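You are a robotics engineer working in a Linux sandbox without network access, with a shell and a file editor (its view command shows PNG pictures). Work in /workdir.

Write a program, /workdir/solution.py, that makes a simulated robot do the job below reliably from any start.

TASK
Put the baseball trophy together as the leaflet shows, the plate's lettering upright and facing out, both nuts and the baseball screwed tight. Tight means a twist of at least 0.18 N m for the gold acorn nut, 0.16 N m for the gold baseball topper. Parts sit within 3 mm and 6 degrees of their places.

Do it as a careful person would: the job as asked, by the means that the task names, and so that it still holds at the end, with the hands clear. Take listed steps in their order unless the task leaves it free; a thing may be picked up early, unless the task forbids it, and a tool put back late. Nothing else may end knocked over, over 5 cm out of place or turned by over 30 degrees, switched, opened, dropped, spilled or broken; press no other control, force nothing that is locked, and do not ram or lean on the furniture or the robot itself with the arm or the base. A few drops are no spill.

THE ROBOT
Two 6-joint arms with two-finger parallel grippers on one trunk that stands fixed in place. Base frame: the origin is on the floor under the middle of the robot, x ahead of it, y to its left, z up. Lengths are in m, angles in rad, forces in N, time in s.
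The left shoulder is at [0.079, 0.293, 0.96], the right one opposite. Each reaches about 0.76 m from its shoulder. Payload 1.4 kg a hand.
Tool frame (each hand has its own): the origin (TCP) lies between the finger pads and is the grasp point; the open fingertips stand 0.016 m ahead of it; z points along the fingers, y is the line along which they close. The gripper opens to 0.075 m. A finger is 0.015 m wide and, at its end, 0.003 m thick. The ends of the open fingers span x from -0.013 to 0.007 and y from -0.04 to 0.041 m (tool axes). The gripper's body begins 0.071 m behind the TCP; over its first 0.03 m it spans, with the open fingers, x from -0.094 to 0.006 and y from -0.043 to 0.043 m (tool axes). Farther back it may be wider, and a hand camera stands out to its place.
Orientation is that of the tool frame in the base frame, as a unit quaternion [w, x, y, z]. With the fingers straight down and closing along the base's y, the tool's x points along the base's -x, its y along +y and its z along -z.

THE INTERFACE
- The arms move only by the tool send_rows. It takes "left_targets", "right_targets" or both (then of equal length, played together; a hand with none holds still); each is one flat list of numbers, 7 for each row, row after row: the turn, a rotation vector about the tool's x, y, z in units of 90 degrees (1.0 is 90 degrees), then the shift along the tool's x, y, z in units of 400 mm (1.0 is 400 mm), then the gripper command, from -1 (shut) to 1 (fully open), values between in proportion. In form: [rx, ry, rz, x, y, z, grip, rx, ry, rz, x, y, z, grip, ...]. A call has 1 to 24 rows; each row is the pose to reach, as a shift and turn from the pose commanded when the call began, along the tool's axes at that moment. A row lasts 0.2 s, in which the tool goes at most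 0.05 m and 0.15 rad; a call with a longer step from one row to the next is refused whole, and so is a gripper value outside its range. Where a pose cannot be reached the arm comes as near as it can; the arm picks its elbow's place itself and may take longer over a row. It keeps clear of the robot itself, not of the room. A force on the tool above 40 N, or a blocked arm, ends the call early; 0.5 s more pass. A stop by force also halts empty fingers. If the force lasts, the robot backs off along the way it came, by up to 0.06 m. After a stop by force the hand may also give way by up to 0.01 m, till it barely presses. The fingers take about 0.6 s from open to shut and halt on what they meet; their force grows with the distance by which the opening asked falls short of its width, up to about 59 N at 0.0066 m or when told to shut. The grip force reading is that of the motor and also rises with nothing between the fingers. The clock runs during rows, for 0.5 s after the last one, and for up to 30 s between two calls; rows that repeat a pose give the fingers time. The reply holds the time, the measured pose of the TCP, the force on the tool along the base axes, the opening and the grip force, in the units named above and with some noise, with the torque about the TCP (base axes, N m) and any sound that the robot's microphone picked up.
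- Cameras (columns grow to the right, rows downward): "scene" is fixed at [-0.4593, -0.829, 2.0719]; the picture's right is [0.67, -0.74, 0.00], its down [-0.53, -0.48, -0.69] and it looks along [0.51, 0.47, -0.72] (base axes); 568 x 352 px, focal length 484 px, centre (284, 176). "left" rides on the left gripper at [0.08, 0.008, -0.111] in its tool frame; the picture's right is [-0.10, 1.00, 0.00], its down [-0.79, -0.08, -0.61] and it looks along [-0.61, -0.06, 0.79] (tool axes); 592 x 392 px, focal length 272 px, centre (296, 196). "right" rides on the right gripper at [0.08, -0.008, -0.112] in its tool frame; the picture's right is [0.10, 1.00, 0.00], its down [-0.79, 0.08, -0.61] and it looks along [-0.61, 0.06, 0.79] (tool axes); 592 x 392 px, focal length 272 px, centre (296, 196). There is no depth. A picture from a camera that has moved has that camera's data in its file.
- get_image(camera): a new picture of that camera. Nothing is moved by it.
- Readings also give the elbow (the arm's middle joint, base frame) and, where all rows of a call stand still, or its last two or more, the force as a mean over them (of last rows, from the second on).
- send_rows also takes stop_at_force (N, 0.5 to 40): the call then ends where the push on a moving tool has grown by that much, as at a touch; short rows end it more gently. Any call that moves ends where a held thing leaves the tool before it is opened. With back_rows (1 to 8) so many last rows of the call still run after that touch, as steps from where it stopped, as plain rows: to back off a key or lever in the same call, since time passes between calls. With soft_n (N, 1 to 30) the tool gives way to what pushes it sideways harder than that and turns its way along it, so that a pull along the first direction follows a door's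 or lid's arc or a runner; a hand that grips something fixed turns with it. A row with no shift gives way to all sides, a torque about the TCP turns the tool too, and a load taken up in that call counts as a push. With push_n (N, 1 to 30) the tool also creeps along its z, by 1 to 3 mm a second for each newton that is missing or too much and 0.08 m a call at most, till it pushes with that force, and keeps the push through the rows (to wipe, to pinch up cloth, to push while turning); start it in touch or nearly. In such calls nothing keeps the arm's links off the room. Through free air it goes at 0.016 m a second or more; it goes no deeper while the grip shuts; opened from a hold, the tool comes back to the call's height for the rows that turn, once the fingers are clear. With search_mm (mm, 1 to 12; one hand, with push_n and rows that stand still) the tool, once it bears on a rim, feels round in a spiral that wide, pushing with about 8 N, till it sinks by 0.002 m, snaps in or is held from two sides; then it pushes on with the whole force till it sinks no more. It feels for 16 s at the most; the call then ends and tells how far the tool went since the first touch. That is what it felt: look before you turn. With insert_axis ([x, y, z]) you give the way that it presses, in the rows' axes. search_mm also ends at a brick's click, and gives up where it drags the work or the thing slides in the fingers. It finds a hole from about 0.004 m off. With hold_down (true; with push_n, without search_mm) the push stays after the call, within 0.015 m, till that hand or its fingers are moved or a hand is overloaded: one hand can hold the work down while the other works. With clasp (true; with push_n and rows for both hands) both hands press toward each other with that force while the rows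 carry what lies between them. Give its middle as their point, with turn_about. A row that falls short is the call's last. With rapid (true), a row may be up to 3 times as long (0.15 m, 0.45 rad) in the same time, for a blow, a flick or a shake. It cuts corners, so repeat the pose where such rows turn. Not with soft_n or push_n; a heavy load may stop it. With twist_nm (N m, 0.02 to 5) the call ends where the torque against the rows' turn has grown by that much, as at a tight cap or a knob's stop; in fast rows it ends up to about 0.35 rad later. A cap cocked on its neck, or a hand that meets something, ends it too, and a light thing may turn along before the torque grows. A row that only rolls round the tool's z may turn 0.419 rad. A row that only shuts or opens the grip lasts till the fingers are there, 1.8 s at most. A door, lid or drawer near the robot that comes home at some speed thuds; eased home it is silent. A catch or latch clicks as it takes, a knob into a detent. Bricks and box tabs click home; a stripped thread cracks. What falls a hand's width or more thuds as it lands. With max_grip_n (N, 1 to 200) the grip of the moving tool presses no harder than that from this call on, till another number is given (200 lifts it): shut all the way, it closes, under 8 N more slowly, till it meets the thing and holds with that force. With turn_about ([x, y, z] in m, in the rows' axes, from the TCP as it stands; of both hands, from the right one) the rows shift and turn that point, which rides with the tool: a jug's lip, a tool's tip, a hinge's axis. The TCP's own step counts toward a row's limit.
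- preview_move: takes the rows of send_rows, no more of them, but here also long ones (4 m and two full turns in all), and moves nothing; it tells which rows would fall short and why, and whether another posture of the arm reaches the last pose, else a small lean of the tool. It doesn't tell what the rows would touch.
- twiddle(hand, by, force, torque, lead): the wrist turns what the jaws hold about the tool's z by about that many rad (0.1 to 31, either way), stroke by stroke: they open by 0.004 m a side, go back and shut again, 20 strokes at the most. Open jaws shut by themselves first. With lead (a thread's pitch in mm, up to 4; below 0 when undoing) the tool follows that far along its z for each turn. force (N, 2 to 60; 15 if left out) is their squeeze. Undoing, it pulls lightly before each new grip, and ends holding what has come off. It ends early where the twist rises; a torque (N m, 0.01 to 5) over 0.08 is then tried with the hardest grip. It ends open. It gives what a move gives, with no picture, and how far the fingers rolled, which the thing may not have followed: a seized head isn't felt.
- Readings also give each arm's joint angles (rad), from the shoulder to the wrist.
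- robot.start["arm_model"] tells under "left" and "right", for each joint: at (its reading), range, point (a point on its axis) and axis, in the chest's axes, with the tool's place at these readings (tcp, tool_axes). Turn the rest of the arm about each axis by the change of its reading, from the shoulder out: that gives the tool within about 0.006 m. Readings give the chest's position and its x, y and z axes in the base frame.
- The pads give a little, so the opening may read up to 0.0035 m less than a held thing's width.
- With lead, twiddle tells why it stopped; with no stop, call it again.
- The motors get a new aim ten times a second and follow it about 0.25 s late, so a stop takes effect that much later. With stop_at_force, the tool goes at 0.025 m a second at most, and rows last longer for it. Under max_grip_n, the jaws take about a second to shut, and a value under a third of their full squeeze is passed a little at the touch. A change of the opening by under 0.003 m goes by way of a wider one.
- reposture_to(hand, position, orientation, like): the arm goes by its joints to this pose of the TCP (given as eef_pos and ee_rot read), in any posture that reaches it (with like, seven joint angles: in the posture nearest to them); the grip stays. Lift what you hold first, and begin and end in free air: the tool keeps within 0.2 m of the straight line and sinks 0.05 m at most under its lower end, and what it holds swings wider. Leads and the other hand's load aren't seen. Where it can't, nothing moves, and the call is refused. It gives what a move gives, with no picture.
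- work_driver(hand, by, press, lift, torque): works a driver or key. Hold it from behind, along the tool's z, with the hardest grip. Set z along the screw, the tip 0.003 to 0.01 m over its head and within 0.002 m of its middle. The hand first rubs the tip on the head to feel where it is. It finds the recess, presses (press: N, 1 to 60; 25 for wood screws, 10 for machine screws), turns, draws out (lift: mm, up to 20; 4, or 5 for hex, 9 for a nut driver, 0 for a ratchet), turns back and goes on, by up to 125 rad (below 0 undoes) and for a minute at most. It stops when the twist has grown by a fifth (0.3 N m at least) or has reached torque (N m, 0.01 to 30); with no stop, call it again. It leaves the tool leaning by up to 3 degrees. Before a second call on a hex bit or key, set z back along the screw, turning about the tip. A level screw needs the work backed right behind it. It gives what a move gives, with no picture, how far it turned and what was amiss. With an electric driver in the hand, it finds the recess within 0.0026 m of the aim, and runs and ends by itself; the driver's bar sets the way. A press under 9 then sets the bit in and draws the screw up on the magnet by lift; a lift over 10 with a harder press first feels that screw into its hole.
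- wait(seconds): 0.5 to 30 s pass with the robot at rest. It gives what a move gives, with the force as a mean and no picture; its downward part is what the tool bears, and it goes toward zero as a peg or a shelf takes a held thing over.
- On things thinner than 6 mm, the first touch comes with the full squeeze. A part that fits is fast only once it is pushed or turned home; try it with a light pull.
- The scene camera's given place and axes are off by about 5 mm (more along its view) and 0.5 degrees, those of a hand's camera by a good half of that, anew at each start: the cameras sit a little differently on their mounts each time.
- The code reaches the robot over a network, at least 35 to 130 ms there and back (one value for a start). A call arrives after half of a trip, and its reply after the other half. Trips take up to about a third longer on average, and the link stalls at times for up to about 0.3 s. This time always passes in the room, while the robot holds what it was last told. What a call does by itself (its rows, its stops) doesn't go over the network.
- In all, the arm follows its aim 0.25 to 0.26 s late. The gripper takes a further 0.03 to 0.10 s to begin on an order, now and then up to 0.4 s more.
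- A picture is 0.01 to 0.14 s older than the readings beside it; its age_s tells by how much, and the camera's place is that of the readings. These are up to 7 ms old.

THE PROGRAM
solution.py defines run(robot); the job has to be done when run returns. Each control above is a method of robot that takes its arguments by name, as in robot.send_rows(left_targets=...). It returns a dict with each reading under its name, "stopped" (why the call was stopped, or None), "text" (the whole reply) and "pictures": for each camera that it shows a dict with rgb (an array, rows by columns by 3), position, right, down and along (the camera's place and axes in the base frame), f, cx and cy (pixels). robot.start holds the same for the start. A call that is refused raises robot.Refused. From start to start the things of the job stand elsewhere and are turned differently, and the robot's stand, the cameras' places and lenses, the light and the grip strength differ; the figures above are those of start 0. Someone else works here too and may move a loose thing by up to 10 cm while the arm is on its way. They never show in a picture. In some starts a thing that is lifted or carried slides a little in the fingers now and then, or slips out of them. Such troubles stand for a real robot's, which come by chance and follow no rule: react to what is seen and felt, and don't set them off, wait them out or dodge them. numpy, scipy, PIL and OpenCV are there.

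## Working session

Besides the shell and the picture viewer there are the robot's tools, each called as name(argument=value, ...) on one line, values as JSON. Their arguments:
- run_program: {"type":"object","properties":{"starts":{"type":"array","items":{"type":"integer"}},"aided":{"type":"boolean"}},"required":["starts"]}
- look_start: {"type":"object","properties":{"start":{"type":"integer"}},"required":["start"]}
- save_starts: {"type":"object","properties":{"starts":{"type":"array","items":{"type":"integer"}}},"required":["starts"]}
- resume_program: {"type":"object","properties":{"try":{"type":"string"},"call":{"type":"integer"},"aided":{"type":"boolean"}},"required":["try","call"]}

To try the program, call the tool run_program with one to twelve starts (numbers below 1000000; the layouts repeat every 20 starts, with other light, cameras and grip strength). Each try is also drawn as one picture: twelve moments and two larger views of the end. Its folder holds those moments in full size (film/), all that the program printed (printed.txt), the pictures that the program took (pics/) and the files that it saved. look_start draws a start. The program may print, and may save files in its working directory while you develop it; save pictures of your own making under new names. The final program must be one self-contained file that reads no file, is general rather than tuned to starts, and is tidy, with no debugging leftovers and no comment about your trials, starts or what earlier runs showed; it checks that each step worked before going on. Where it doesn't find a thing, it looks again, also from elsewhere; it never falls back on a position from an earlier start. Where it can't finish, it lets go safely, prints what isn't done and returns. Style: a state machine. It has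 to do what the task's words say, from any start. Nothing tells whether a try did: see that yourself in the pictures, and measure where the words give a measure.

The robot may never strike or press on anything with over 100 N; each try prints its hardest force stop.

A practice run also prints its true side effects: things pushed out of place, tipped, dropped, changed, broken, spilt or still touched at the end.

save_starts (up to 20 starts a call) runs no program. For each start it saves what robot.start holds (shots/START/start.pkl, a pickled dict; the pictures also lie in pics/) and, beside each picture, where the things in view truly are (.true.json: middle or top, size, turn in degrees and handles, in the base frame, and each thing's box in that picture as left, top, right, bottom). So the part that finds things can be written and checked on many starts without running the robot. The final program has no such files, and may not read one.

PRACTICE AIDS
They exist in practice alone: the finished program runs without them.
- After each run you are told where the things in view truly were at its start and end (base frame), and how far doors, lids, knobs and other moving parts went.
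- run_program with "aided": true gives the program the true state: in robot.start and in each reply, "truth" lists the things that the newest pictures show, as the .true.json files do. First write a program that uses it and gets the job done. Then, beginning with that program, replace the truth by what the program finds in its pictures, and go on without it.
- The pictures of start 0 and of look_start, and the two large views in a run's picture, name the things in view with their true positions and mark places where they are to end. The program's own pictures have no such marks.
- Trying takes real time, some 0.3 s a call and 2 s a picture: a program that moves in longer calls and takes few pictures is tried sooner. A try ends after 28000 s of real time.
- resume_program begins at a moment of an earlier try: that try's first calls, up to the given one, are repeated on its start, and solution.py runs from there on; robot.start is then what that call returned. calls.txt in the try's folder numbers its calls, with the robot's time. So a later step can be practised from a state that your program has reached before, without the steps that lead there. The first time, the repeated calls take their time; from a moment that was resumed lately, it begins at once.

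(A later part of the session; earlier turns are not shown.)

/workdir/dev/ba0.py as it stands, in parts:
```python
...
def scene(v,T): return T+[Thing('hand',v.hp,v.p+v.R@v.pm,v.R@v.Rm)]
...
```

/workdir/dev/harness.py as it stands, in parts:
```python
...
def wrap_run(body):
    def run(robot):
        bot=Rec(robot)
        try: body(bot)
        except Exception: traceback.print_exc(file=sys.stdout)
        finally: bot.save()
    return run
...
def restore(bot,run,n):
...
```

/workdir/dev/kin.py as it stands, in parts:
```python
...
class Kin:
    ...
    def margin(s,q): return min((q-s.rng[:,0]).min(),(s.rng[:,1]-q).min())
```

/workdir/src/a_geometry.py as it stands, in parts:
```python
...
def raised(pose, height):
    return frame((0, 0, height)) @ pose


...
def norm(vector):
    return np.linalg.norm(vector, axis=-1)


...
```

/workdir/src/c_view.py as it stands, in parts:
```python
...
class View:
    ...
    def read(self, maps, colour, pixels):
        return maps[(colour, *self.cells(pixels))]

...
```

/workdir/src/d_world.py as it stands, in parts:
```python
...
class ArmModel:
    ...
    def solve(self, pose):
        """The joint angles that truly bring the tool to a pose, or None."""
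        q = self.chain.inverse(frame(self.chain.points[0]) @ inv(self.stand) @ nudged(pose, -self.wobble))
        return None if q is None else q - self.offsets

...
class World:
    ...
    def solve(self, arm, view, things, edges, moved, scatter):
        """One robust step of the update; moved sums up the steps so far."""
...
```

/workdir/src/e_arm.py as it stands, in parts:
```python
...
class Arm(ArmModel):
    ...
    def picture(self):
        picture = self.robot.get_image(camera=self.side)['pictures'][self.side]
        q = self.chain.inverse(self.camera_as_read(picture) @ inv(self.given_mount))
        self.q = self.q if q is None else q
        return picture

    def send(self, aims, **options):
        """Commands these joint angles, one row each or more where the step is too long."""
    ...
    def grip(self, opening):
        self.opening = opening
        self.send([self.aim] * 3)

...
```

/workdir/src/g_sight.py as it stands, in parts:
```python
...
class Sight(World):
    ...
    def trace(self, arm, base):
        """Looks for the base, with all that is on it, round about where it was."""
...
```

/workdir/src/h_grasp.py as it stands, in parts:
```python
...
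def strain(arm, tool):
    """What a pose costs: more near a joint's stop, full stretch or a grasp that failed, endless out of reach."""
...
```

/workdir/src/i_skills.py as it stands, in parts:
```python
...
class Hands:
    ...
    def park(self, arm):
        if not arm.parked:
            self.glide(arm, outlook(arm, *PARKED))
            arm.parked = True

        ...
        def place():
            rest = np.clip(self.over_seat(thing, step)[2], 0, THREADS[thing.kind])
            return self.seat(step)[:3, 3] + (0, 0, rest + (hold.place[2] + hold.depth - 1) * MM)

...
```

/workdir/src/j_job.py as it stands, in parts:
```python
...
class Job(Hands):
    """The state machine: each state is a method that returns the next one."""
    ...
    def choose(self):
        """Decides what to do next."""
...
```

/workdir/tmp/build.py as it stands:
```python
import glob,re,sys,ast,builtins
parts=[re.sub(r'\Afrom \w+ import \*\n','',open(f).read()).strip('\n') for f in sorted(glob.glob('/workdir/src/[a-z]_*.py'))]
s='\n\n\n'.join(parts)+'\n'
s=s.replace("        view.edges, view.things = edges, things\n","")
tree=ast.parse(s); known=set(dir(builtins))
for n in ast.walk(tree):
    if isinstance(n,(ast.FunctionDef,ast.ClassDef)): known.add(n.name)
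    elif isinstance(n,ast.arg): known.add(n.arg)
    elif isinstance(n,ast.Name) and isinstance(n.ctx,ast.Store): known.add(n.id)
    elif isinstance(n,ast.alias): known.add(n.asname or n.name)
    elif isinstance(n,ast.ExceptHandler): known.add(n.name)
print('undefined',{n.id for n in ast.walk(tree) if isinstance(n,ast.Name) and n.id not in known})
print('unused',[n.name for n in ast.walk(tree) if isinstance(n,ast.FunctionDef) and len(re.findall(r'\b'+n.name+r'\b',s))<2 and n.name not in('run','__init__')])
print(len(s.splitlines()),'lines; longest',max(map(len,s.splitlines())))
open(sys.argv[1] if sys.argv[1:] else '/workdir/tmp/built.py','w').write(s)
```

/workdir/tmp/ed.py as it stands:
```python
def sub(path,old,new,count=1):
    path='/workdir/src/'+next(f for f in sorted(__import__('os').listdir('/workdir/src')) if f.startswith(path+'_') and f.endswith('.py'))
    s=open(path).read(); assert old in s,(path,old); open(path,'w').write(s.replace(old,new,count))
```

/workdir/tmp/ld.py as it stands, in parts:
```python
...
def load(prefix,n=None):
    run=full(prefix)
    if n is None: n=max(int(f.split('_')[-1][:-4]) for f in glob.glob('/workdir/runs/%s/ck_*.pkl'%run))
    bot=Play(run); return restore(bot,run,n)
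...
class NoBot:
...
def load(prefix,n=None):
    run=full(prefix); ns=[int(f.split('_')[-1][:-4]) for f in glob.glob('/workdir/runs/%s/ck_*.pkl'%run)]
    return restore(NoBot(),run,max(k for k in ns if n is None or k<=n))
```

View /workdir/tmp/ov/ov_375.jpg

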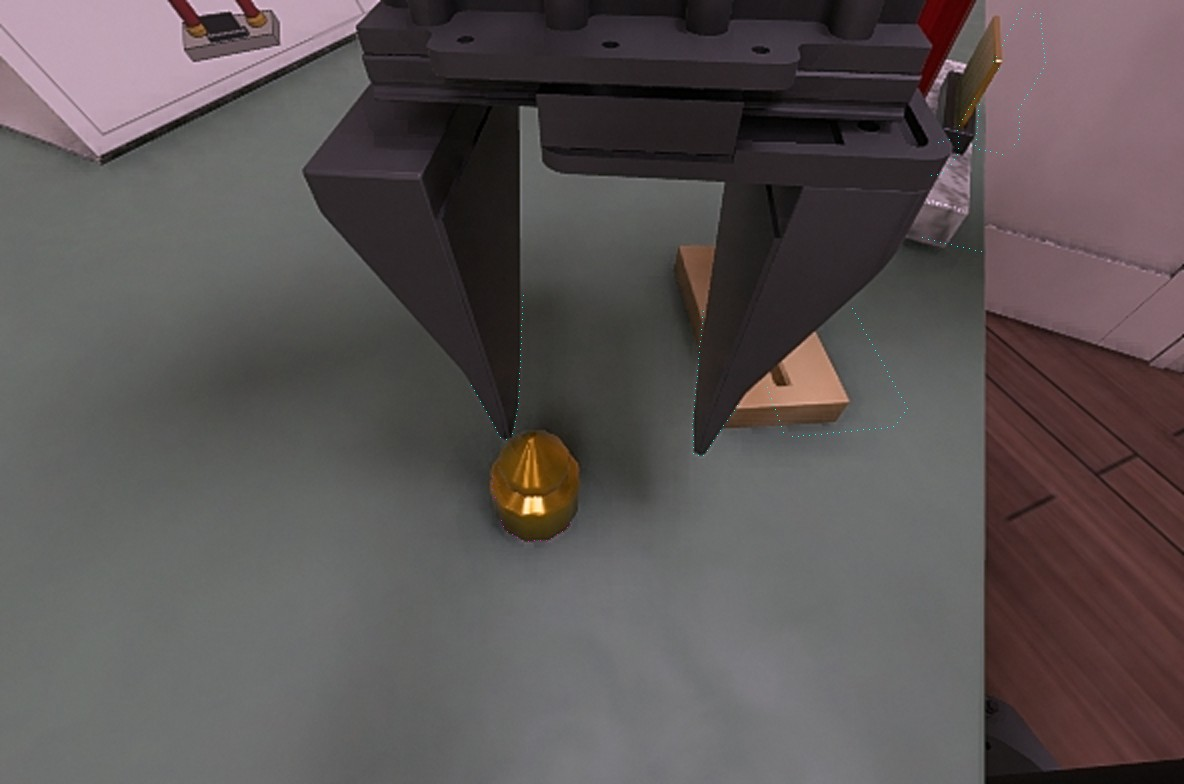

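```bash
cd /workdir; cat src/d_world.py; cat > tmp/t64.py <<'E'
# force readings against the elbow's angle, over the logs at hand
from ld import *
rows=[]
for f in glob.glob('/workdir/runs/05*/log.pkl')+glob.glob('/workdir/runs/04*/log.pkl'):
    try: log=pickle.load(open(f,'rb'))
    except Exception: continue
    for n,(name,a,r) in enumerate(log):
        for s in ('left','right'):
            if s+'_targets' in a and s+'_force' in r: rows.append((r[s+'_joint angles'][3],norm(np.array(r[s+'_force']))))
    print(f,end=' ')
rows=np.array(rows); print()
for lo in (0.2,0.3,0.4,0.5,0.6,0.7,0.8,0.9,1.0,1.2):
    m=(rows[:,0]>=lo)&(rows[:,0]<lo+0.1)
    if m.any(): print(lo,m.sum(),np.round(np.percentile(rows[m,1],[50,90,100]),1))
E
cd tmp; python t64.py
```

```text
from c_view import *
# --------------------------------------------------------------- the filter

SLACK = np.array([3.2, 0.8, 0.3, 0.3, 1.0, 0.8]) * MM  # play between motor and link
WOBBLE = np.array([1 * MM] * 3 + [0.2 * DEG] * 3)  # what the arm model leaves over
STANDING = np.array([0.03, 0.03, 0.1 * MM, 0.05 * DEG, 0.05 * DEG, 0.3])


class ArmModel:
    """Where a hand and its camera truly are, given the motors' angles."""

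    DOUBT = np.r_[[0.04] * 6, [0.012] * 3, [0.015] * 3, WOBBLE, [0.003] * 3, [0.005] * 3, [0.3] * 9]

    def __init__(self, start, side):
        self.side, self.chain = side, Chain(start, side)
        self.q, self.sense, self.gap = self.chain.at.copy(), np.zeros(6), start[side + '_finger_gap']
        self.given_mount = inv(self.chain.home) @ self.camera_as_read(start['pictures'][side])
        self.mount, self.stand = self.given_mount, frame(self.chain.points[0])
        self.offsets, self.wobble, self.blur = np.zeros(6), np.zeros(6), np.zeros(9)
        self.q_seen, self.slot = self.q, None

    @staticmethod
    def camera_as_read(picture):
        axes = np.c_[picture['right'], picture['down'], picture['along']]
        return frame(picture['position'], Rotation.from_matrix(axes).as_matrix())

    def pose(self, q=None):
        link = self.q - SLACK * self.sense if q is None else q
        return nudged(self.stand @ frame(-self.chain.points[0]) @ self.chain.forward(link + self.offsets), self.wobble)

    def solve(self, pose):
        """The joint angles that truly bring the tool to a pose, or None."""
        q = self.chain.inverse(frame(self.chain.points[0]) @ inv(self.stand) @ nudged(pose, -self.wobble))
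        return None if q is None else q - self.offsets

    def change(self, delta):
        self.offsets = self.offsets + delta[:6]
        self.stand = nudged(self.stand, delta[6:12])
        self.wobble = self.wobble + delta[12:18]
        self.mount = nudged(self.mount, delta[18:24])
        self.blur = self.blur + delta[24:]

    def twists(self, size, camera=False):
        twists, pose = np.zeros((6, size)), self.pose()
        own = [self.chain.twists(self.q + self.offsets), twist_of(np.eye(3), self.stand[:3, 3]),
               twist_of(np.eye(3), pose[:3, 3]), camera * twist_of(pose[:3, :3], (pose @ self.mount)[:3, 3])]
        twists[:, self.slot[:24]] = np.hstack(own)
        return twists

    def hand(self):
        return [Thing('left finger', frame((0, self.gap / 2, 0)), self),
                Thing('right finger', frame((0, -self.gap / 2, 0)), self), Thing('palm', np.eye(4), self)]


class World:
    """A Kalman filter over the errors of the arms and the poses of the things."""

    def __init__(self, arms):
        self.arms, self.things, self.members, self.cov = arms, [], [], np.zeros((0, 0))
        for arm in arms:
            self.enrol(arm, arm.DOUBT)

    def enrol(self, member, doubt):
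        member.slot = len(self.cov) + np.arange(len(doubt))
        self.cov = np.pad(self.cov, (0, len(doubt)))
        self.members.append(member)
        self.loosen(member.slot, doubt)

    def loosen(self, slot, doubt):
        self.cov[slot, slot] += np.square(doubt)

    def doubt(self, member):
        return np.sqrt(self.cov[member.slot, member.slot])

    def jostle(self, thing, shift, turn, sag=0.0):
        """Allows for a held thing having shifted and turned between the fingers, and slid down by sag."""
        askew = turn / 6 if thing.kind in ('plate', 'base') else turn
        lever = np.linalg.inv(twist_of(np.eye(3), thing.local[:3, 3])) * [shift, shift / 3, shift, askew, turn, askew]
        lever = np.c_[lever, np.r_[thing.parent.pose()[2, :3] * sag, 0, 0, 0]]
        self.cov[np.ix_(thing.slot, thing.slot)] += lever @ lever.T

    def swivel(self, thing, pivot, turn):
        """Allows for a standing thing having turned about a pivot."""
        lever = turn * np.r_[np.cross((0, 0, 1), thing.place() - pivot), 0, 0, 1]
        self.cov[np.ix_(thing.slot, thing.slot)] += np.outer(lever, lever)

    def put(self, thing, pose, parent, doubt):
        """Starts a thing afresh at a pose in the world, carried by parent."""
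        thing.parent, thing.doubted = parent, False
        thing.local = pose if parent is None else inv(parent.pose()) @ pose
        if thing.slot is None:
            self.enrol(thing, np.zeros(6))
        if thing not in self.things:
            self.things.append(thing)
        self.cov[thing.slot] = self.cov[:, thing.slot] = 0
        self.loosen(thing.slot, doubt)

    def age(self, arm):
        """Forgets as much of the arm's wobble as it has moved since its last picture."""
        keep, slot = 0.97 * np.exp(-(norm(arm.q - arm.q_seen) / 0.6) ** 2), arm.slot[12:18]
        arm.wobble, arm.q_seen = arm.wobble * keep, arm.q
        self.cov[slot] *= keep
        self.cov[:, slot] *= keep
        self.loosen(slot, WOBBLE * np.sqrt(1 - keep ** 2))

    def linearise(self, arm, view, things, edges):
        """How far each edge point moves along its normal with each state."""
        size = len(self.cov)
        camera, jacobian = arm.twists(size, True), np.zeros((len(edges['pixel']), size))
        for i in np.unique(edges['thing']):
            own = edges['thing'] == i
            points, n = apply(things[i].pose(), edges['point'][own]), edges['normal'][own]
            seen = apply(inv(view.pose), points)
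            pull = np.c_[n, -(n * seen[:, :2]).sum(1) / seen[:, 2]] * view.focal / seen[:, 2:] @ view.pose[:3, :3].T
            jacobian[own] = np.c_[pull, np.cross(points, pull)] @ (things[i].twists(size) - camera)
        jacobian[np.arange(len(jacobian)), arm.slot[24:][edges['colour']]] = 1
        return jacobian

    def spread(self, arm, view, things, edges):
        jacobian = self.linearise(arm, view, things, edges)
        return np.sqrt(((jacobian @ self.cov) * jacobian).sum(1))

    def solve(self, arm, view, things, edges, moved, scatter):
        """One robust step of the update; moved sums up the steps so far."""
        jacobian = self.linearise(arm, view, things, edges)
        miss = ((edges['pixel'] - edges['found']) * edges['normal']).sum(1) + arm.blur[edges['colour']]
        # Neighbouring points err alike, so a long outline counts for less per point.
        trust = 1 / (0.4 + np.bincount(edges['number'])[edges['number']] / 100)
        # So do the pictures of a held part, which all show it from one side.
        trust *= np.where([thing.parent is arm and thing.kind in ROUND for thing in things], 0.3, 1)[edges['thing']]
        step = np.zeros(len(moved))
        for widen in (6, 3, 1.5, 1, 1):
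            weight = trust / (1 + ((miss + jacobian @ step) / (scatter * widen)) ** 2) / max(1, scatter) ** 2
            gain = np.eye(len(moved)) + self.cov @ (jacobian.T * weight @ jacobian)
            step = -np.linalg.solve(gain, self.cov @ (jacobian.T @ (weight * miss)) + moved)
        self.shift(step)
        moved += step
        view.pose = arm.pose() @ arm.mount
        edges['miss'] = miss + jacobian @ step
        return gain

    def shift(self, step):
        for member in self.members:
            member.change(step[member.slot])

    def rough_fit(self, arm, view, things, moved):
        """Brings a camera that is still far off within a few pixels."""
        edges = view.outline(things)
        edges = rows_of(edges, np.array([things[i].parent is not arm for i in edges['thing']], bool))
        if len(edges['pixel']) < 30:
            return False
        reach = min(48, 3 * np.percentile(self.spread(arm, view, things, edges), 20))
        if reach < 7:
            return True
        tries = []
        for roll in np.linspace(-1, 1, 9) * reach / 400:
            turned = (edges['pixel'] - view.centre) @ rot([0, 0, roll])[:2, :2] + view.centre
            shift, score = view.best_shift(dict(edges, pixel=turned), reach, 2 + (reach > 20))
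            tries.append((score, turned + shift))
        score, edges['found'] = max(tries, key=lambda one: one[0])
        if score > 0.25:
            self.solve(arm, view, things, edges, moved, 4)
        return score > 0.25

    def fit(self, arm, view, things, fitted, rough=False):
        """Fits the things to a picture; returns the share of each outline that was found."""
        view.pose, moved = arm.pose() @ arm.mount, np.zeros(len(self.cov))
        if rough and not self.rough_fit(arm, view, things, moved):
            return {}
        for reach in (5, 4, 3, 2, 2):
            edges = view.outline(things)
            shifts, keep = np.zeros_like(edges['pixel']), np.zeros(len(edges['pixel']), bool)
            expected = np.bincount(edges['thing'], minlength=len(things))
            spread = self.spread(arm, view, things, edges)
            for i in np.flatnonzero(expected >= 10):
                own = edges['thing'] == i
                search = np.clip(3 * spread[own].max(), 5, 16) if reach > 3 else 1
                shifts[own], score = view.best_shift(rows_of(edges, own), search)
                keep[own] = score > 0.3 and things[i] in fitted
            edges = view.measure(rows_of(edges, keep), reach, shifts[keep] * (reach > 3))
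            if len(edges['pixel']) < 10:
                self.shift(-moved)
                view.pose, found = arm.pose() @ arm.mount, np.zeros(len(things))
                break
            gain = self.solve(arm, view, things, edges, moved, 1.5 if reach > 3 else 0.6)
        else:
            self.cov = np.linalg.solve(gain, self.cov)
            self.cov = (self.cov + self.cov.T) / 2
            close = abs(edges['miss']) < np.maximum(1, 0.7 * MM * view.focal / edges['depth'])
            found = np.bincount(edges['thing'][close], minlength=len(things))
        view.edges, view.things = edges, things
        return {thing: found[i] / expected[i] for i, thing in enumerate(things)
                if expected[i] >= 20 and thing in fitted}
/workdir/runs/052_start122/log.pkl /workdir/runs/052_start117/log.pkl /workdir/runs/052_start113/log.pkl /workdir/runs/052_start119/log.pkl /workdir/runs/040_start57/log.pkl /workdir/runs/049_start105/log.pkl /workdir/runs/041_start57/log.pkl 
0.4 2 [10.9 11.1 11.2]
0.5 4 [ 8.3 10.5 10.9]
0.6 20 [ 4.8 11.8 13.2]
0.7 8 [4.2 8.7 9.1]
0.8 51 [ 2.7  8.1 10.8]
0.9 96 [2.7 7.4 9.5]
1.0 89 [ 3.3  7.6 10.3]
1.2 144 [2.5 5.2 7.6]
```

```bash
cd /workdir; grep -c "passed its limit" runs/*/trace.txt | grep -v ":0"; cat > tmp/t65.py <<'E'
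from ld import *
import re
for r in sorted(glob.glob('/workdir/runs/0[345]*/trace.txt')):
    run=r.split('/')[-2]; tr=open(r).read()
    for m in re.finditer(r'^== (\d+) fetch (.*)\n(.*)\n(.*)',tr,re.M):
        n=int(m.group(1))
        if not os.path.exists('/workdir/runs/%s/ck_%d.pkl'%(run,n)): continue
        J=restore(NoBot(),run,n); p=J.plan
        q=p.arm.solve(raised(p.tool,BACK_OFF))
        if q is not None and q[2]<0.68: print(run,n,m.group(2)[:40],np.round(q,2),m.group(3).split('F')[-1],m.group(4)[9:40])
E
cd tmp; python t65.py; python - <<'E'
import json,glob,numpy as np
for s in range(20):
    fs=glob.glob('/workdir/shots/%d/**/*scene.true.json'%s,recursive=True)
    if not fs: continue
    T=json.load(open(fs[0])); T=T if isinstance(T,list) else T.get('things',T)
    d=[(round(float(np.hypot(t['centre'][0]-0.47,t['centre'][1]-0.08)),2),t['name']) for t in T if 'centre' in t and t['centre'][2]>0.742]
    print(s,sorted(d)[:2])
E
```

```text
runs/030_start21/trace.txt:1
runs/038_start57/trace.txt:1
runs/052_start117/trace.txt:1
030_start19 233 slab right [ 0.57 -0.43] tilt 0 mount [  [-0.33  1.25  0.59  1.32  1.6   1.69]  [-3.  1.  1.] r sl0.94 nu0.91 
030_start21 65 base right [ 0.61 -0.06] tilt 18 haul [  [ 0.48  1.23  0.56  1.04  1.45 -1.03]  [-10.  -6.   0.]  ba0.67 bl1.00 to1.00 co1.00 
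030_start23 86 plate right [0.48 0.12] tilt 30 mount [  [ 0.75  1.22  0.58  0.95  1.18 -0.89]  [8. 6. 1.]  bl0.87 pl0.56 to0.87 nu0.96 ri
031_start13 165 ring right [0.56 0.13] tilt 40 ferry [ 0 [ 0.71  1.31  0.61  0.51  1.52 -0.04]  [-0. -2.  1.] r nu0.85 ri0.91 to0.76 co1.00 
031_start13 250 column right [ 0.52 -0.02] tilt 0 mount  [ 0.62  1.16  0.62  1.34  1.56 -1.99]  [-0. -0. -2.] w r err [-6.9 -0.8 -0.7] [-0.  
031_start21 40 base right [ 0.61 -0.06] tilt 38 haul [  [ 0.36  1.23  0.61  0.97  0.99 -1.05]  [-6. -2.  0.]  ba0.70 bl0.87 to0.85 co0.78 
031_start21 259 column left [0.77 0.2 ] tilt 58 ferry [  [ 0.13  1.32  0.58  0.19  1.48 -0.08]  [ 1. -1.  2.] w l err [ 3.1 -0.6 12.7] [ 0.4 
031_start24 274 nut right [0.47 0.08] tilt 0 mount [ 0.3 [0.7  1.25 0.59 1.25 1.62 1.97]  [-6. -6.  0.] r ba0.65 pl0.95 nu0.94 
031_start34 177 ring right [0.47 0.03] tilt 0 mount [ 0. [0.6  1.22 0.67 1.2  1.56 1.41]  [-6. -5.  0.] r ba0.36 bl0.96 co1.00 co0.97 r
038_start43 93 plate right [0.48 0.12] tilt 30 mount [  [ 0.75  1.21  0.59  0.94  1.17 -0.88]  [-0. -1.  1.]  bl0.99 pl0.21 to0.93 ri1.00 nu
038_start44 275 nut right [0.46 0.08] tilt 0 mount [ 0.3 [0.7  1.25 0.59 1.25 1.62 1.97]  [-1. -2. -0.] r ba0.77 pl0.86 co0.85 nu0.93 
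038_start56 158 column right [ 0.5  -0.03] tilt 0 mount  [0.47 1.13 0.68 1.35 1.56 1.78]  [-6. -4.  0.] r ba0.80 bl1.00 co0.83 co1.00 n
038_start57 367 nut right [0.49 0.06] tilt 0 mount [ 0.4 [0.64 1.28 0.53 1.25 1.58 1.95]  [-8. -7. -0.] r ba0.89 bl0.70 nu0.90 
038_start59 267 slab right [ 0.58 -0.43] tilt 0 mount [  [-0.33  1.26  0.56  1.33  1.6   1.69]  [-5.  1. -1.] r sl0.93 nu0.91 
042_start61 80 plate left [0.57 0.19] tilt 42 mount [ 0 [ 0.1   1.19  0.68  1.3   0.86 -1.69]  [ 3. -0.  1.]  ba0.36 bl0.96 pl1.00 to0.82 nu
042_start73 243 ring right [0.55 0.13] tilt 40 ferry [ 0 [ 0.71  1.32  0.58  0.52  1.52 -0.03]  [5. 4. 0.] r ri0.82 to0.72 co1.00 nu0.95 
042_start73 354 column right [ 0.52 -0.03] tilt 0 mount  [0.46 1.21 0.51 1.4  1.57 1.78]  [ 1.  0. -0.] w r err [-1.   3.7  0.9] [0.2 0
042_start74 129 ring right [0.47 0.03] tilt 0 mount [ 0. [0.6  1.22 0.67 1.2  1.55 1.41]  [-3. -3.  0.] r ba0.48 bl0.98 co1.00 co1.00 r
042_start77 391 nut right [0.49 0.06] tilt 0 mount [ 0.4 [0.64 1.28 0.53 1.25 1.58 1.94]  [-5. -5.  1.] r ba0.80 bl0.77 nu0.90 
050_start73 240 ring right [0.56 0.13] tilt 40 ferry [ 0 [ 0.71  1.32  0.59  0.52  1.52 -0.04]  [ 4.  3. -0.] r nu0.84 ri0.87 to0.71 co1.00 
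050_start74 235 ring right [0.47 0.03] tilt 0 mount [ 0. [0.6  1.23 0.66 1.2  1.56 1.41]  [-3. -3.  0.] r ba0.41 bl0.98 co1.00 co1.00 r
052_start113 233 ring right [0.56 0.13] tilt 40 ferry [ 0 [ 0.71  1.3   0.63  0.5   1.52 -0.04]  [2. 1. 2.] r co1.00 nu0.88 ri0.90 to0.71 
052_start117 372 nut right [0.49 0.06] tilt 0 mount [ 0.4 [0.64 1.3  0.49 1.27 1.58 1.94]  [-9. -7.  0.] r ba0.00 bl0.00 pl0.00 co0.00 n
052_start119 270 slab right [ 0.58 -0.43] tilt 0 mount [  [-0.33  1.26  0.55  1.33  1.6   1.69]  [-1. -0.  0.] r sl0.99 nu0.93 
0 [(0.11, 'red column'), (0.12, 'lettered plate')]
1 [(0.04, 'gold baseball topper'), (0.14, 'lettered plate')]
2 [(0.11, 'marble trophy base'), (0.13, 'lettered plate')]
3 [(0.03, 'lettered plate'), (0.09, 'red column')]
4 [(0.12, 'lettered plate'), (0.15, 'marble trophy base')]
5 [(0.05, 'lettered plate'), (0.09, 'red column')]
6 [(0.1, 'lettered plate'), (0.12, 'gold baseball topper')]
7 [(0.01, 'lettered plate'), (0.12, 'gold baseball topper')]
8 [(0.11, 'lettered plate'), (0.14, 'gold baseball topper')]
9 [(0.02, 'gold baseball topper'), (0.13, 'lettered plate')]
10 [(0.04, 'red column'), (0.11, 'marble trophy base')]
11 [(0.12, 'gold baseball topper'), (0.12, 'lettered plate')]
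12 [(0.13, 'lettered plate'), (0.18, 'red column')]
13 [(0.07, 'lettered plate'), (0.2, 'marble trophy base')]
14 [(0.13, 'lettered plate'), (0.13, 'red column')]
15 [(0.09, 'lettered plate'), (0.11, 'red column')]
16 [(0.11, 'red column'), (0.15, 'gold baseball topper')]
17 [(0.06, 'red column'), (0.13, 'lettered plate')]
18 [(0.06, 'lettered plate'), (0.21, 'gold baseball topper')]
19 [(0.06, 'lettered plate'), (0.12, 'gold baseball topper')]
```

```bash
cd /workdir; grep -B5 -A3 "passed its limit" runs/038_start57/trace.txt runs/030_start21/trace.txt | cut -c1-200; cat > solution.py <<'F'
import sys; sys.path.insert(0,'/workdir/dev')
from tracing import *
def body(bot):
    J=Job(bot); a,l=J.arms
    J.park(l)
    def show(tag):
        r=bot.last; print(tag,r['right_eef_pos'],r['right_force'],r['right_joint angles'][1:5],r.get('stopped'))
    a.send([np.array([0.65,0.7,1.2,1.0,1.57,1.94])]*2)
    for e in (0.62,0.56,0.52,0.48,0.45):
        q=np.array([0.65,1.31-(e-0.48)*0.55-0.03,e,1.26-(e-0.48)*0.45+0.03,1.57,1.94])
        try:
            a.send([q+[0,-0.2,0.2,0,0,0]]*2)
            a.send([q]*3); show('at %.2f'%e)
            a.picture(); print('  pic',np.round(a.q,3))
            a.grip(0.05); show('  still'); a.grip(0.07); show('  still')
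        except Trouble as t: show('  TROUBLE')
run=wrap_run(body)
F
```

```text
runs/038_start57/trace.txt-   over slab [-0.3  0.6 -1. ] lean 2.1
runs/038_start57/trace.txt-== 367 choose
runs/038_start57/trace.txt-== 367 fetch nut right [0.49 0.06] tilt 0 mount [ 0.42 -0.2 ]
runs/038_start57/trace.txt-369 follow r err [ 0.7 -1.1 -4.3] [ 0.1  0.1 -0. ] trim [0 0 0 0 0 0] F [-8. -7. -0.]
runs/038_start57/trace.txt-370 look r ba0.89 bl0.70 nu0.90 
runs/038_start57/trace.txt:  ! 371 send_rows stopped in row 5 (right hand): the force on the tool passed its limit at 40 N (the readings are from after the stop); the commanded pose is now the measure
runs/038_start57/trace.txt-Trouble: the right arm was held up
runs/038_start57/trace.txt-== 372 recover
runs/038_start57/trace.txt-373 grip gap 69.6 0.1
--
runs/030_start21/trace.txt-67 look r ba0.67 bl1.00 to1.00 co1.00 
runs/030_start21/trace.txt-68 follow r err [-2.8 -0.1 -3.8] [-0.4  0.4  0.2] trim [0 0 0 0 0 0] F [3. 1. 0.]
runs/030_start21/trace.txt-69 look r ba0.61 co0.83 
runs/030_start21/trace.txt-70 settle r err [-0.5 -0.  -1.4] [0.  0.2 0.1] trim [0 0 0 0 0 0] F [2. 0. 0.]
runs/030_start21/trace.txt-71 follow r err [-0.3  0.5  1.3] [0.2 0.  0.1] trim [0 0 0 0 0 0] F [ 0. -1.  1.]
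runs/030_start21/trace.txt:  ! 72 send_rows stopped in row 1 (right hand): the force on the tool passed its limit at 40 N (the readings are from after the stop); the commanded pose is now the measured
runs/030_start21/trace.txt-  ! 73 reposture_to None {'stops so far': '1, the hardest at 40 N'}
runs/030_start21/trace.txt-Trouble: the right arm was held up
runs/030_start21/trace.txt-== 73 recover
```

run_program(starts=[112], aided=true)

```text
start 112: the program ran to its end; ended at 34 s after 28 calls; force stops 0; side effects: none; picture: runs/053_start112/film.png
truly, at the start (base frame, m): lettered plate middle [0.59, 0.043, 0.744], turned -54.0 degrees; gold foot ring middle [0.463, 0.019, 0.728], turned 30.0 degrees; red column middle [0.651, 0.088, 0.762], turned -66.0 degrees; gold foot ring middle [0.463, -0.334, 0.728], turned 73.0 degrees; red column middle [0.435, -0.473, 0.762], turned -31.0 degrees; marble top slab middle [0.394, -0.594, 0.733], turned -8.0 degrees; gold acorn nut middle [0.568, 0.217, 0.74], turned 109.0 degrees; gold acorn nut middle [0.363, -0.316, 0.74], turned -54.0 degrees; gold baseball topper middle [0.371, -0.086, 0.763], turned 12.0 degrees; folded grey jeans middle [0.55, 0.607, 0.76], turned -92.0 degrees; folded grey jeans middle [0.558, 0.608, 0.733], turned -95.0 degrees; marble trophy base middle [0.504, -0.162, 0.796], turned -93.0 degrees
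truly, at the end (base frame, m): lettered plate middle [0.59, 0.043, 0.744], turned -54.0 degrees; gold foot ring middle [0.463, 0.019, 0.728], turned 30.0 degrees; red column middle [0.651, 0.088, 0.762], turned -66.0 degrees; gold foot ring middle [0.463, -0.334, 0.728], turned 73.0 degrees; red column middle [0.435, -0.473, 0.762], turned -31.0 degrees; marble top slab middle [0.394, -0.594, 0.733], turned -8.0 degrees; gold acorn nut middle [0.568, 0.217, 0.74], turned 109.0 degrees; gold acorn nut middle [0.363, -0.316, 0.74], turned -54.0 degrees; gold baseball topper middle [0.371, -0.086, 0.763], turned 12.0 degrees; slotted block middle [0.59, 0.043, 0.726], turned -54.0 degrees; marble trophy base middle [0.504, -0.162, 0.796], turned -93.0 degrees; folded grey jeans middle [0.55, 0.607, 0.76], turned -92.0 degrees; leaflet middle [0.773, -0.216, 0.853], turned -97.0 degrees; folded grey jeans middle [0.558, 0.608, 0.733], turned -95.0 degrees
at 0.62 [0.4811, 0.0692, 0.8192] [-5.6, -3.9, -0.4] [1.19, 0.0, 0.627, 1.218] None
  pic [0.64 1.18 0.65 1.21 1.56 1.94]
  still [0.48, 0.0684, 0.8161] [2.8, 1.5, 0.9] [1.194, 0.0, 0.63, 1.216] None
  still [0.48, 0.0681, 0.8172] [-5.6, -4.2, -0.4] [1.196, 0.0, 0.625, 1.223] None
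at 0.56 [0.4833, 0.071, 0.8161] [-6.6, -4.3, 0.4] [1.239, 0.0, 0.545, 1.26] None
  pic [0.64 1.23 0.56 1.25 1.57 1.94]
  still [0.4838, 0.0712, 0.8167] [-5.8, -4.2, 0.0] [1.246, 0.0, 0.524, 1.271] None
  still [0.4825, 0.0698, 0.8108] [2.4, 2.6, 0.5] [1.253, 0.0, 0.534, 1.265] None
at 0.52 [0.4823, 0.0707, 0.812] [-7.4, -5.1, -0.1] [1.243, 0.0, 0.55, 1.255] None
  pic [0.64 1.23 0.58 1.24 1.57 1.94]
  still [0.4827, 0.0708, 0.8122] [-0.2, 1.0, 1.5] [1.246, 0.0, 0.543, 1.258] None
  still [0.4827, 0.0707, 0.8121] [-2.4, -2.0, 0.7] [1.244, 0.0, 0.546, 1.257] None
at 0.48 [0.4832, 0.0719, 0.8105] [-6.4, -4.0, 0.4] [1.267, 0.0, 0.506, 1.276] None
  pic [0.65 1.25 0.54 1.26 1.57 1.94]
  still [0.4849, 0.0735, 0.8139] [-5.9, -4.4, -1.0] [1.278, 0.0, 0.473, 1.292] None
  still [0.4852, 0.0736, 0.8156] [-4.7, -3.3, 0.2] [1.278, 0.0, 0.468, 1.295] None
at 0.45 [0.4837, 0.0742, 0.8156] [-7.1, -4.6, -0.8] [1.285, 0.0, 0.45, 1.309] None
  pic [0.65 1.27 0.48 1.3  1.57 1.94]
  still [0.4848, 0.0748, 0.8138] [-4.1, -3.1, -0.1] [1.3, 0.0, 0.428, 1.316] None
  still [0.4838, 0.0739, 0.8084] [2.9, 2.3, 0.7] [1.309, 0.0, 0.429, 1.314] None
```

```bash
cd /workdir/tmp; cat > e66.py <<'E'
from ed import sub
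sub('h',"""NEAR = 0.66  # up to this distance from a shoulder, any part can be taken
""","""NEAR = 0.66  # up to this distance from a shoulder, any part can be taken
STRETCHED, STEADY = 0.45, 0.7  # bends of the elbow: the least that is used, and the least at which the arm is calm
""")
sub('h',"def strain(arm, tool):","def strain(arm, tool, bend=STRETCHED):")
sub('h',"q[2] < 0.45:","q[2] < bend:")
sub('h',"""    return (0.25 * q[5] ** 2 + 2 * max(0, 0.9 - q[2]) + 2 * max(0, 0.2 - arm.chain.margin(q))
            + sum(""","""    return (0.25 * q[5] ** 2 + 2 * max(0, 0.9 - q[2]) + 6 * max(0, STEADY - q[2])
            + 2 * max(0, 0.2 - arm.chain.margin(q)) + sum(""")
sub('h',"""    if thing.kind in ('plate', 'base'):
        # The palm""","""    bend = STEADY if upright and thing.kind != 'plate' else STRETCHED  # other parts can be put nearer first
    if thing.kind in ('plate', 'base'):
        # The palm""")
sub('h',"cost = (cost + strain(arm, raised(tool, BACK_OFF))) / 2","cost = (cost + strain(arm, raised(tool, BACK_OFF), bend)) / 2")
E
python e66.py; awk 'length>120' ../src/*.py; OMP_NUM_THREADS=1 python t59.py > t59_new2.txt; diff <(sed 's/ [0-9]*s$//' t59_new.txt) <(sed 's/ [0-9]*s$//' t59_new2.txt)
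cat > t67.py <<'E'
# replan the fetches that had a stretched elbow
from ld import *
import re
for r in sorted(glob.glob('/workdir/runs/0[345]*/trace.txt')):
    run=r.split('/')[-2]; tr=open(r).read()
    for m in re.finditer(r'^== (\d+) fetch (.*)',tr,re.M):
        n=int(m.group(1))
        if not os.path.exists('/workdir/runs/%s/ck_%d.pkl'%(run,n)): continue
        J=restore(NoBot(),run,n); p=J.plan
        q=p.arm.solve(raised(p.tool,BACK_OFF))
        if q is not None and q[2]<0.72:
            J.moves=Counter(); J.troubles=Counter()
            try:
                s=J.choose()
                if s==J.relocate: s=s()
            except Exception as e: print(run,n,'EXC',repr(e)); continue
            p=J.plan; T=J.thing
            print(run,n,m.group(2)[:40],'%.2f'%q[2],'->',s.__name__,T.kind,p.arm.side,np.round(T.place()[:2],2),'tilt',round(np.degrees(np.arccos(min(1,-p.tool[2,2])))),J.then.__name__,'%.2f'%p.arm.solve(raised(p.tool,BACK_OFF))[2],np.round(np.reshape(p.goal,(-1,4,4))[-1,:2,3],2))
E
python t67.py
```

```text
6c6
< 038_start44 L 4 relocate from [ 0.54 -0.05] to [ 0.36 -0.2 ] yaw -93 reserve [88, 96, 96] first column
---
> 038_start44 L 4 relocate from [ 0.54 -0.05] to [ 0.36 -0.18] yaw -93 reserve [80, 96, 96] first column
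030_start19 233 slab right [ 0.57 -0.43] tilt 0 mount [  0.59 -> fetch slab right [ 0.58 -0.44] tilt 0 mount 0.77 [ 0.38 -0.17]
030_start19 497 topper left [0.57 0.17] tilt 15 ferry [0 0.70 -> fetch topper right [0.57 0.17] tilt 58 ferry 0.85 [ 0.46 -0.34]
030_start21 65 base right [ 0.61 -0.06] tilt 18 haul [  0.56 -> fetch base right [ 0.61 -0.06] tilt 18 haul 0.71 [ 0.42 -0.18]
030_start23 86 plate right [0.48 0.12] tilt 30 mount [  0.58 -> fetch plate right [0.48 0.12] tilt 34 mount 0.73 [ 0.36 -0.17]
031_start13 165 ring right [0.56 0.13] tilt 40 ferry [ 0 0.61 -> fetch ring right [0.55 0.13] tilt 46 ferry 0.86 [ 0.4 -0.5]
031_start13 250 column right [ 0.52 -0.02] tilt 0 mount  0.62 -> fetch column right [ 0.52 -0.02] tilt 25 ferry 1.05 [ 0.38 -0.36]
031_start20 59 base right [ 0.57 -0.02] tilt 34 haul [  0.71 -> fetch base right [ 0.57 -0.02] tilt 34 haul 0.71 [ 0.38 -0.2 ]
031_start21 40 base right [ 0.61 -0.06] tilt 38 haul [  0.61 -> fetch base right [ 0.61 -0.05] tilt 42 haul 0.71 [ 0.42 -0.2 ]
031_start21 259 column left [0.77 0.2 ] tilt 58 ferry [  0.58 -> fetch column left [0.77 0.2 ] tilt 64 ferry 0.86 [ 0.42 -0.04]
031_start21 590 topper right [0.45 0.12] tilt 25 ferry [ 0.72 -> fetch topper right [0.45 0.12] tilt 25 ferry 0.72 [ 0.44 -0.38]
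031_start24 274 nut right [0.47 0.08] tilt 0 mount [ 0.3 0.59 -> fetch nut left [0.47 0.08] tilt 0 ferry 0.89 [ 0.38 -0.02]
031_start34 177 ring right [0.47 0.03] tilt 0 mount [ 0. 0.67 -> fetch ring right [0.47 0.03] tilt 0 mount 0.93 [ 0.34 -0.24]
031_start34 288 nut right [ 0.58 -0.45] tilt 0 mount [ 0 0.68 -> fetch nut right [ 0.58 -0.45] tilt 0 mount 0.80 [ 0.35 -0.12]
038_start43 93 plate right [0.48 0.12] tilt 30 mount [  0.59 -> fetch plate right [0.48 0.12] tilt 34 mount 0.73 [ 0.35 -0.18]
038_start44 275 nut right [0.46 0.08] tilt 0 mount [ 0.3 0.59 -> fetch nut left [0.46 0.08] tilt 0 ferry 0.90 [ 0.36 -0.02]
038_start56 158 column right [ 0.5  -0.03] tilt 0 mount  0.68 -> fetch column right [ 0.5  -0.03] tilt 0 mount 0.80 [ 0.39 -0.26]
038_start57 367 nut right [0.49 0.06] tilt 0 mount [ 0.4 0.53 -> fetch nut right [0.49 0.06] tilt 25 ferry 1.15 [ 0.42 -0.44]
038_start59 267 slab right [ 0.58 -0.43] tilt 0 mount [  0.56 -> fetch slab right [ 0.58 -0.43] tilt 0 mount 0.76 [ 0.37 -0.16]
042_start61 80 plate left [0.57 0.19] tilt 42 mount [ 0 0.68 -> fetch plate left [0.57 0.19] tilt 42 mount 0.68 [ 0.39 -0.2 ]
042_start61 640 topper right [0.45 0.11] tilt 25 ferry [ 0.71 -> fetch topper right [0.45 0.11] tilt 25 ferry 0.71 [ 0.44 -0.38]
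042_start62 234 slab left [ 0.4  -0.26] tilt 40 ferry [0 0.72 -> fetch slab left [ 0.4  -0.26] tilt 40 ferry 0.72 [0.5  0.28]
042_start73 243 ring right [0.55 0.13] tilt 40 ferry [ 0 0.58 -> fetch ring right [0.55 0.13] tilt 46 ferry 0.84 [ 0.4 -0.5]
042_start73 354 column right [ 0.52 -0.03] tilt 0 mount  0.51 -> fetch column right [ 0.52 -0.03] tilt 25 ferry 1.08 [ 0.38 -0.36]
042_start74 129 ring right [0.47 0.03] tilt 0 mount [ 0. 0.67 -> fetch ring right [0.47 0.03] tilt 0 mount 0.94 [ 0.34 -0.24]
042_start74 241 nut right [ 0.58 -0.46] tilt 0 mount [ 0 0.69 -> fetch nut right [ 0.58 -0.46] tilt 0 mount 0.80 [ 0.35 -0.12]
042_start77 391 nut right [0.49 0.06] tilt 0 mount [ 0.4 0.53 -> fetch nut right [0.49 0.06] tilt 25 ferry 1.15 [ 0.42 -0.44]
050_start73 240 ring right [0.56 0.13] tilt 40 ferry [ 0 0.59 -> fetch ring right [0.56 0.13] tilt 46 ferry 0.85 [ 0.4  -0.52]
050_start74 235 ring right [0.47 0.03] tilt 0 mount [ 0. 0.66 -> fetch ring right [0.47 0.03] tilt 0 mount 0.93 [ 0.35 -0.24]
050_start74 360 nut right [ 0.58 -0.46] tilt 0 mount [ 0 0.69 -> fetch nut right [ 0.58 -0.46] tilt 0 mount 0.80 [ 0.35 -0.12]
052_start113 233 ring right [0.56 0.13] tilt 40 ferry [ 0 0.63 -> fetch ring right [0.56 0.13] tilt 46 ferry 0.87 [ 0.4  -0.54]
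052_start117 372 nut right [0.49 0.06] tilt 0 mount [ 0.4 0.49 -> fetch nut right [0.49 0.06] tilt 25 ferry 1.14 [ 0.44 -0.42]
052_start119 270 slab right [ 0.58 -0.43] tilt 0 mount [  0.55 -> fetch slab right [ 0.58 -0.43] tilt 0 mount 0.76 [ 0.37 -0.16]
```

```bash
cd /workdir/tmp; cat > e68.py <<'E'
from ed import sub
sub('e',"""                raise (Resisted if 'torque' in str(reply['stopped']) else Trouble)(f'the {self.side} arm was held up')
""","""                why = str(reply['stopped'] or 'fell short')
                raise (Resisted if 'torque' in why else Trouble)(f'the {self.side} arm {why}')
""")
E
python e68.py; cd ..; awk 'length>120' src/*.py; python tmp/build.py /workdir/solution.py; python -c "import solution; print('ok')"; python -m pyflakes solution.py 2>&1 | head; cp solution.py bak/built_054.py; cp -r src bak/src_10; diff bak/built_051.py solution.py
```

```text
undefined set()
unused []
2096 lines; longest 120
ok
python3.13: No module named pyflakes
784c784,785
<                 raise (Resisted if 'torque' in str(reply['stopped']) else Trouble)(f'the {self.side} arm was held up')
---
>                 why = str(reply['stopped'] or 'fell short')
>                 raise (Resisted if 'torque' in why else Trouble)(f'the {self.side} arm {why}')
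1173a1175
> STRETCHED, STEADY = 0.45, 0.7  # bends of the elbow: the least that is used, and the least at which the arm is calm
1193c1195
< def strain(arm, tool):
---
> def strain(arm, tool, bend=STRETCHED):
1196c1198
<     if arm.chain.margin(q) < 0.05 or q[2] < 0.45:
---
>     if arm.chain.margin(q) < 0.05 or q[2] < bend:
1198,1199c1200,1201
<     return (0.25 * q[5] ** 2 + 2 * max(0, 0.9 - q[2]) + 2 * max(0, 0.2 - arm.chain.margin(q))
<             + sum(abs(q - shunned).max() < 0.2 for shunned in arm.shunned))
---
>     return (0.25 * q[5] ** 2 + 2 * max(0, 0.9 - q[2]) + 6 * max(0, STEADY - q[2])
>             + 2 * max(0, 0.2 - arm.chain.margin(q)) + sum(abs(q - shunned).max() < 0.2 for shunned in arm.shunned))
1259a1262
>     bend = STEADY if upright and thing.kind != 'plate' else STRETCHED  # other parts can be put nearer first
1271c1274
<                 cost = (cost + strain(arm, raised(tool, BACK_OFF))) / 2
---
>                 cost = (cost + strain(arm, raised(tool, BACK_OFF), bend)) / 2
1462c1465
<         rods = cells[:, None] + apply(axes, [np.array(step.place) * MM for step in STEPS[1:3]])
---
>         rods = cells[:, None] + apply(axes, [np.array(step.place) * MM for step in STEPS if step.kind in THREADS])
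1504a1508,1513
> def above(arm, pose, height):
>     """The pose raised by as much of a height as the arm can reach."""
>     poses = [raised(pose, part) for part in np.linspace(height, 0, 8, endpoint=False)]
>     return next((pose for pose in poses if arm.chain.margin(arm.solve(pose)) > 0.03), poses[-1])
> 
> 
1618d1626
<         """Lifts the hand straight up, by as much of this height as it can."""
1620,1621c1628
<         poses = [raised(arm.pose(), part) for part in np.linspace(height, 0, 8, endpoint=False)]
<         arm.line(next((pose for pose in poses if arm.chain.margin(arm.solve(pose)) > 0.03), poses[-1]))
---
>         arm.line(above(arm, arm.pose(), height))
1741c1748
<         self.travel(arm, raised(plumb(arm, place(), STROKE[0]), 0.04))
---
>         self.travel(arm, above(arm, plumb(arm, place(), STROKE[0]), 0.04))
1819,1820c1826,1827
<         base = self.world.one('base')
<         if self.site is not None or not self.workable(base.pose()):
---
>         base, roofed = self.world.one('base'), self.world.one('slab').parent is not None
>         if not roofed and (self.site is not None or not self.workable(base.pose())):
1824c1831
<         if self.world.one('slab').parent is None:
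---
>         if not roofed:
1830c1837
<         takers = self.takers(base.pose(), step)
---
>         takers = self.takers(base.pose(), step) or self.arms
2016c2023,2024
<         self.screw(min(self.arms, key=lambda arm: rod_strain(arm, base, step)), self.mounted[step], step)
---
>         arm = min(self.arms, key=lambda arm: (rod_strain(arm, base, step), arm is not self.plan.arm))
>         self.screw(arm, self.mounted[step], step)
```

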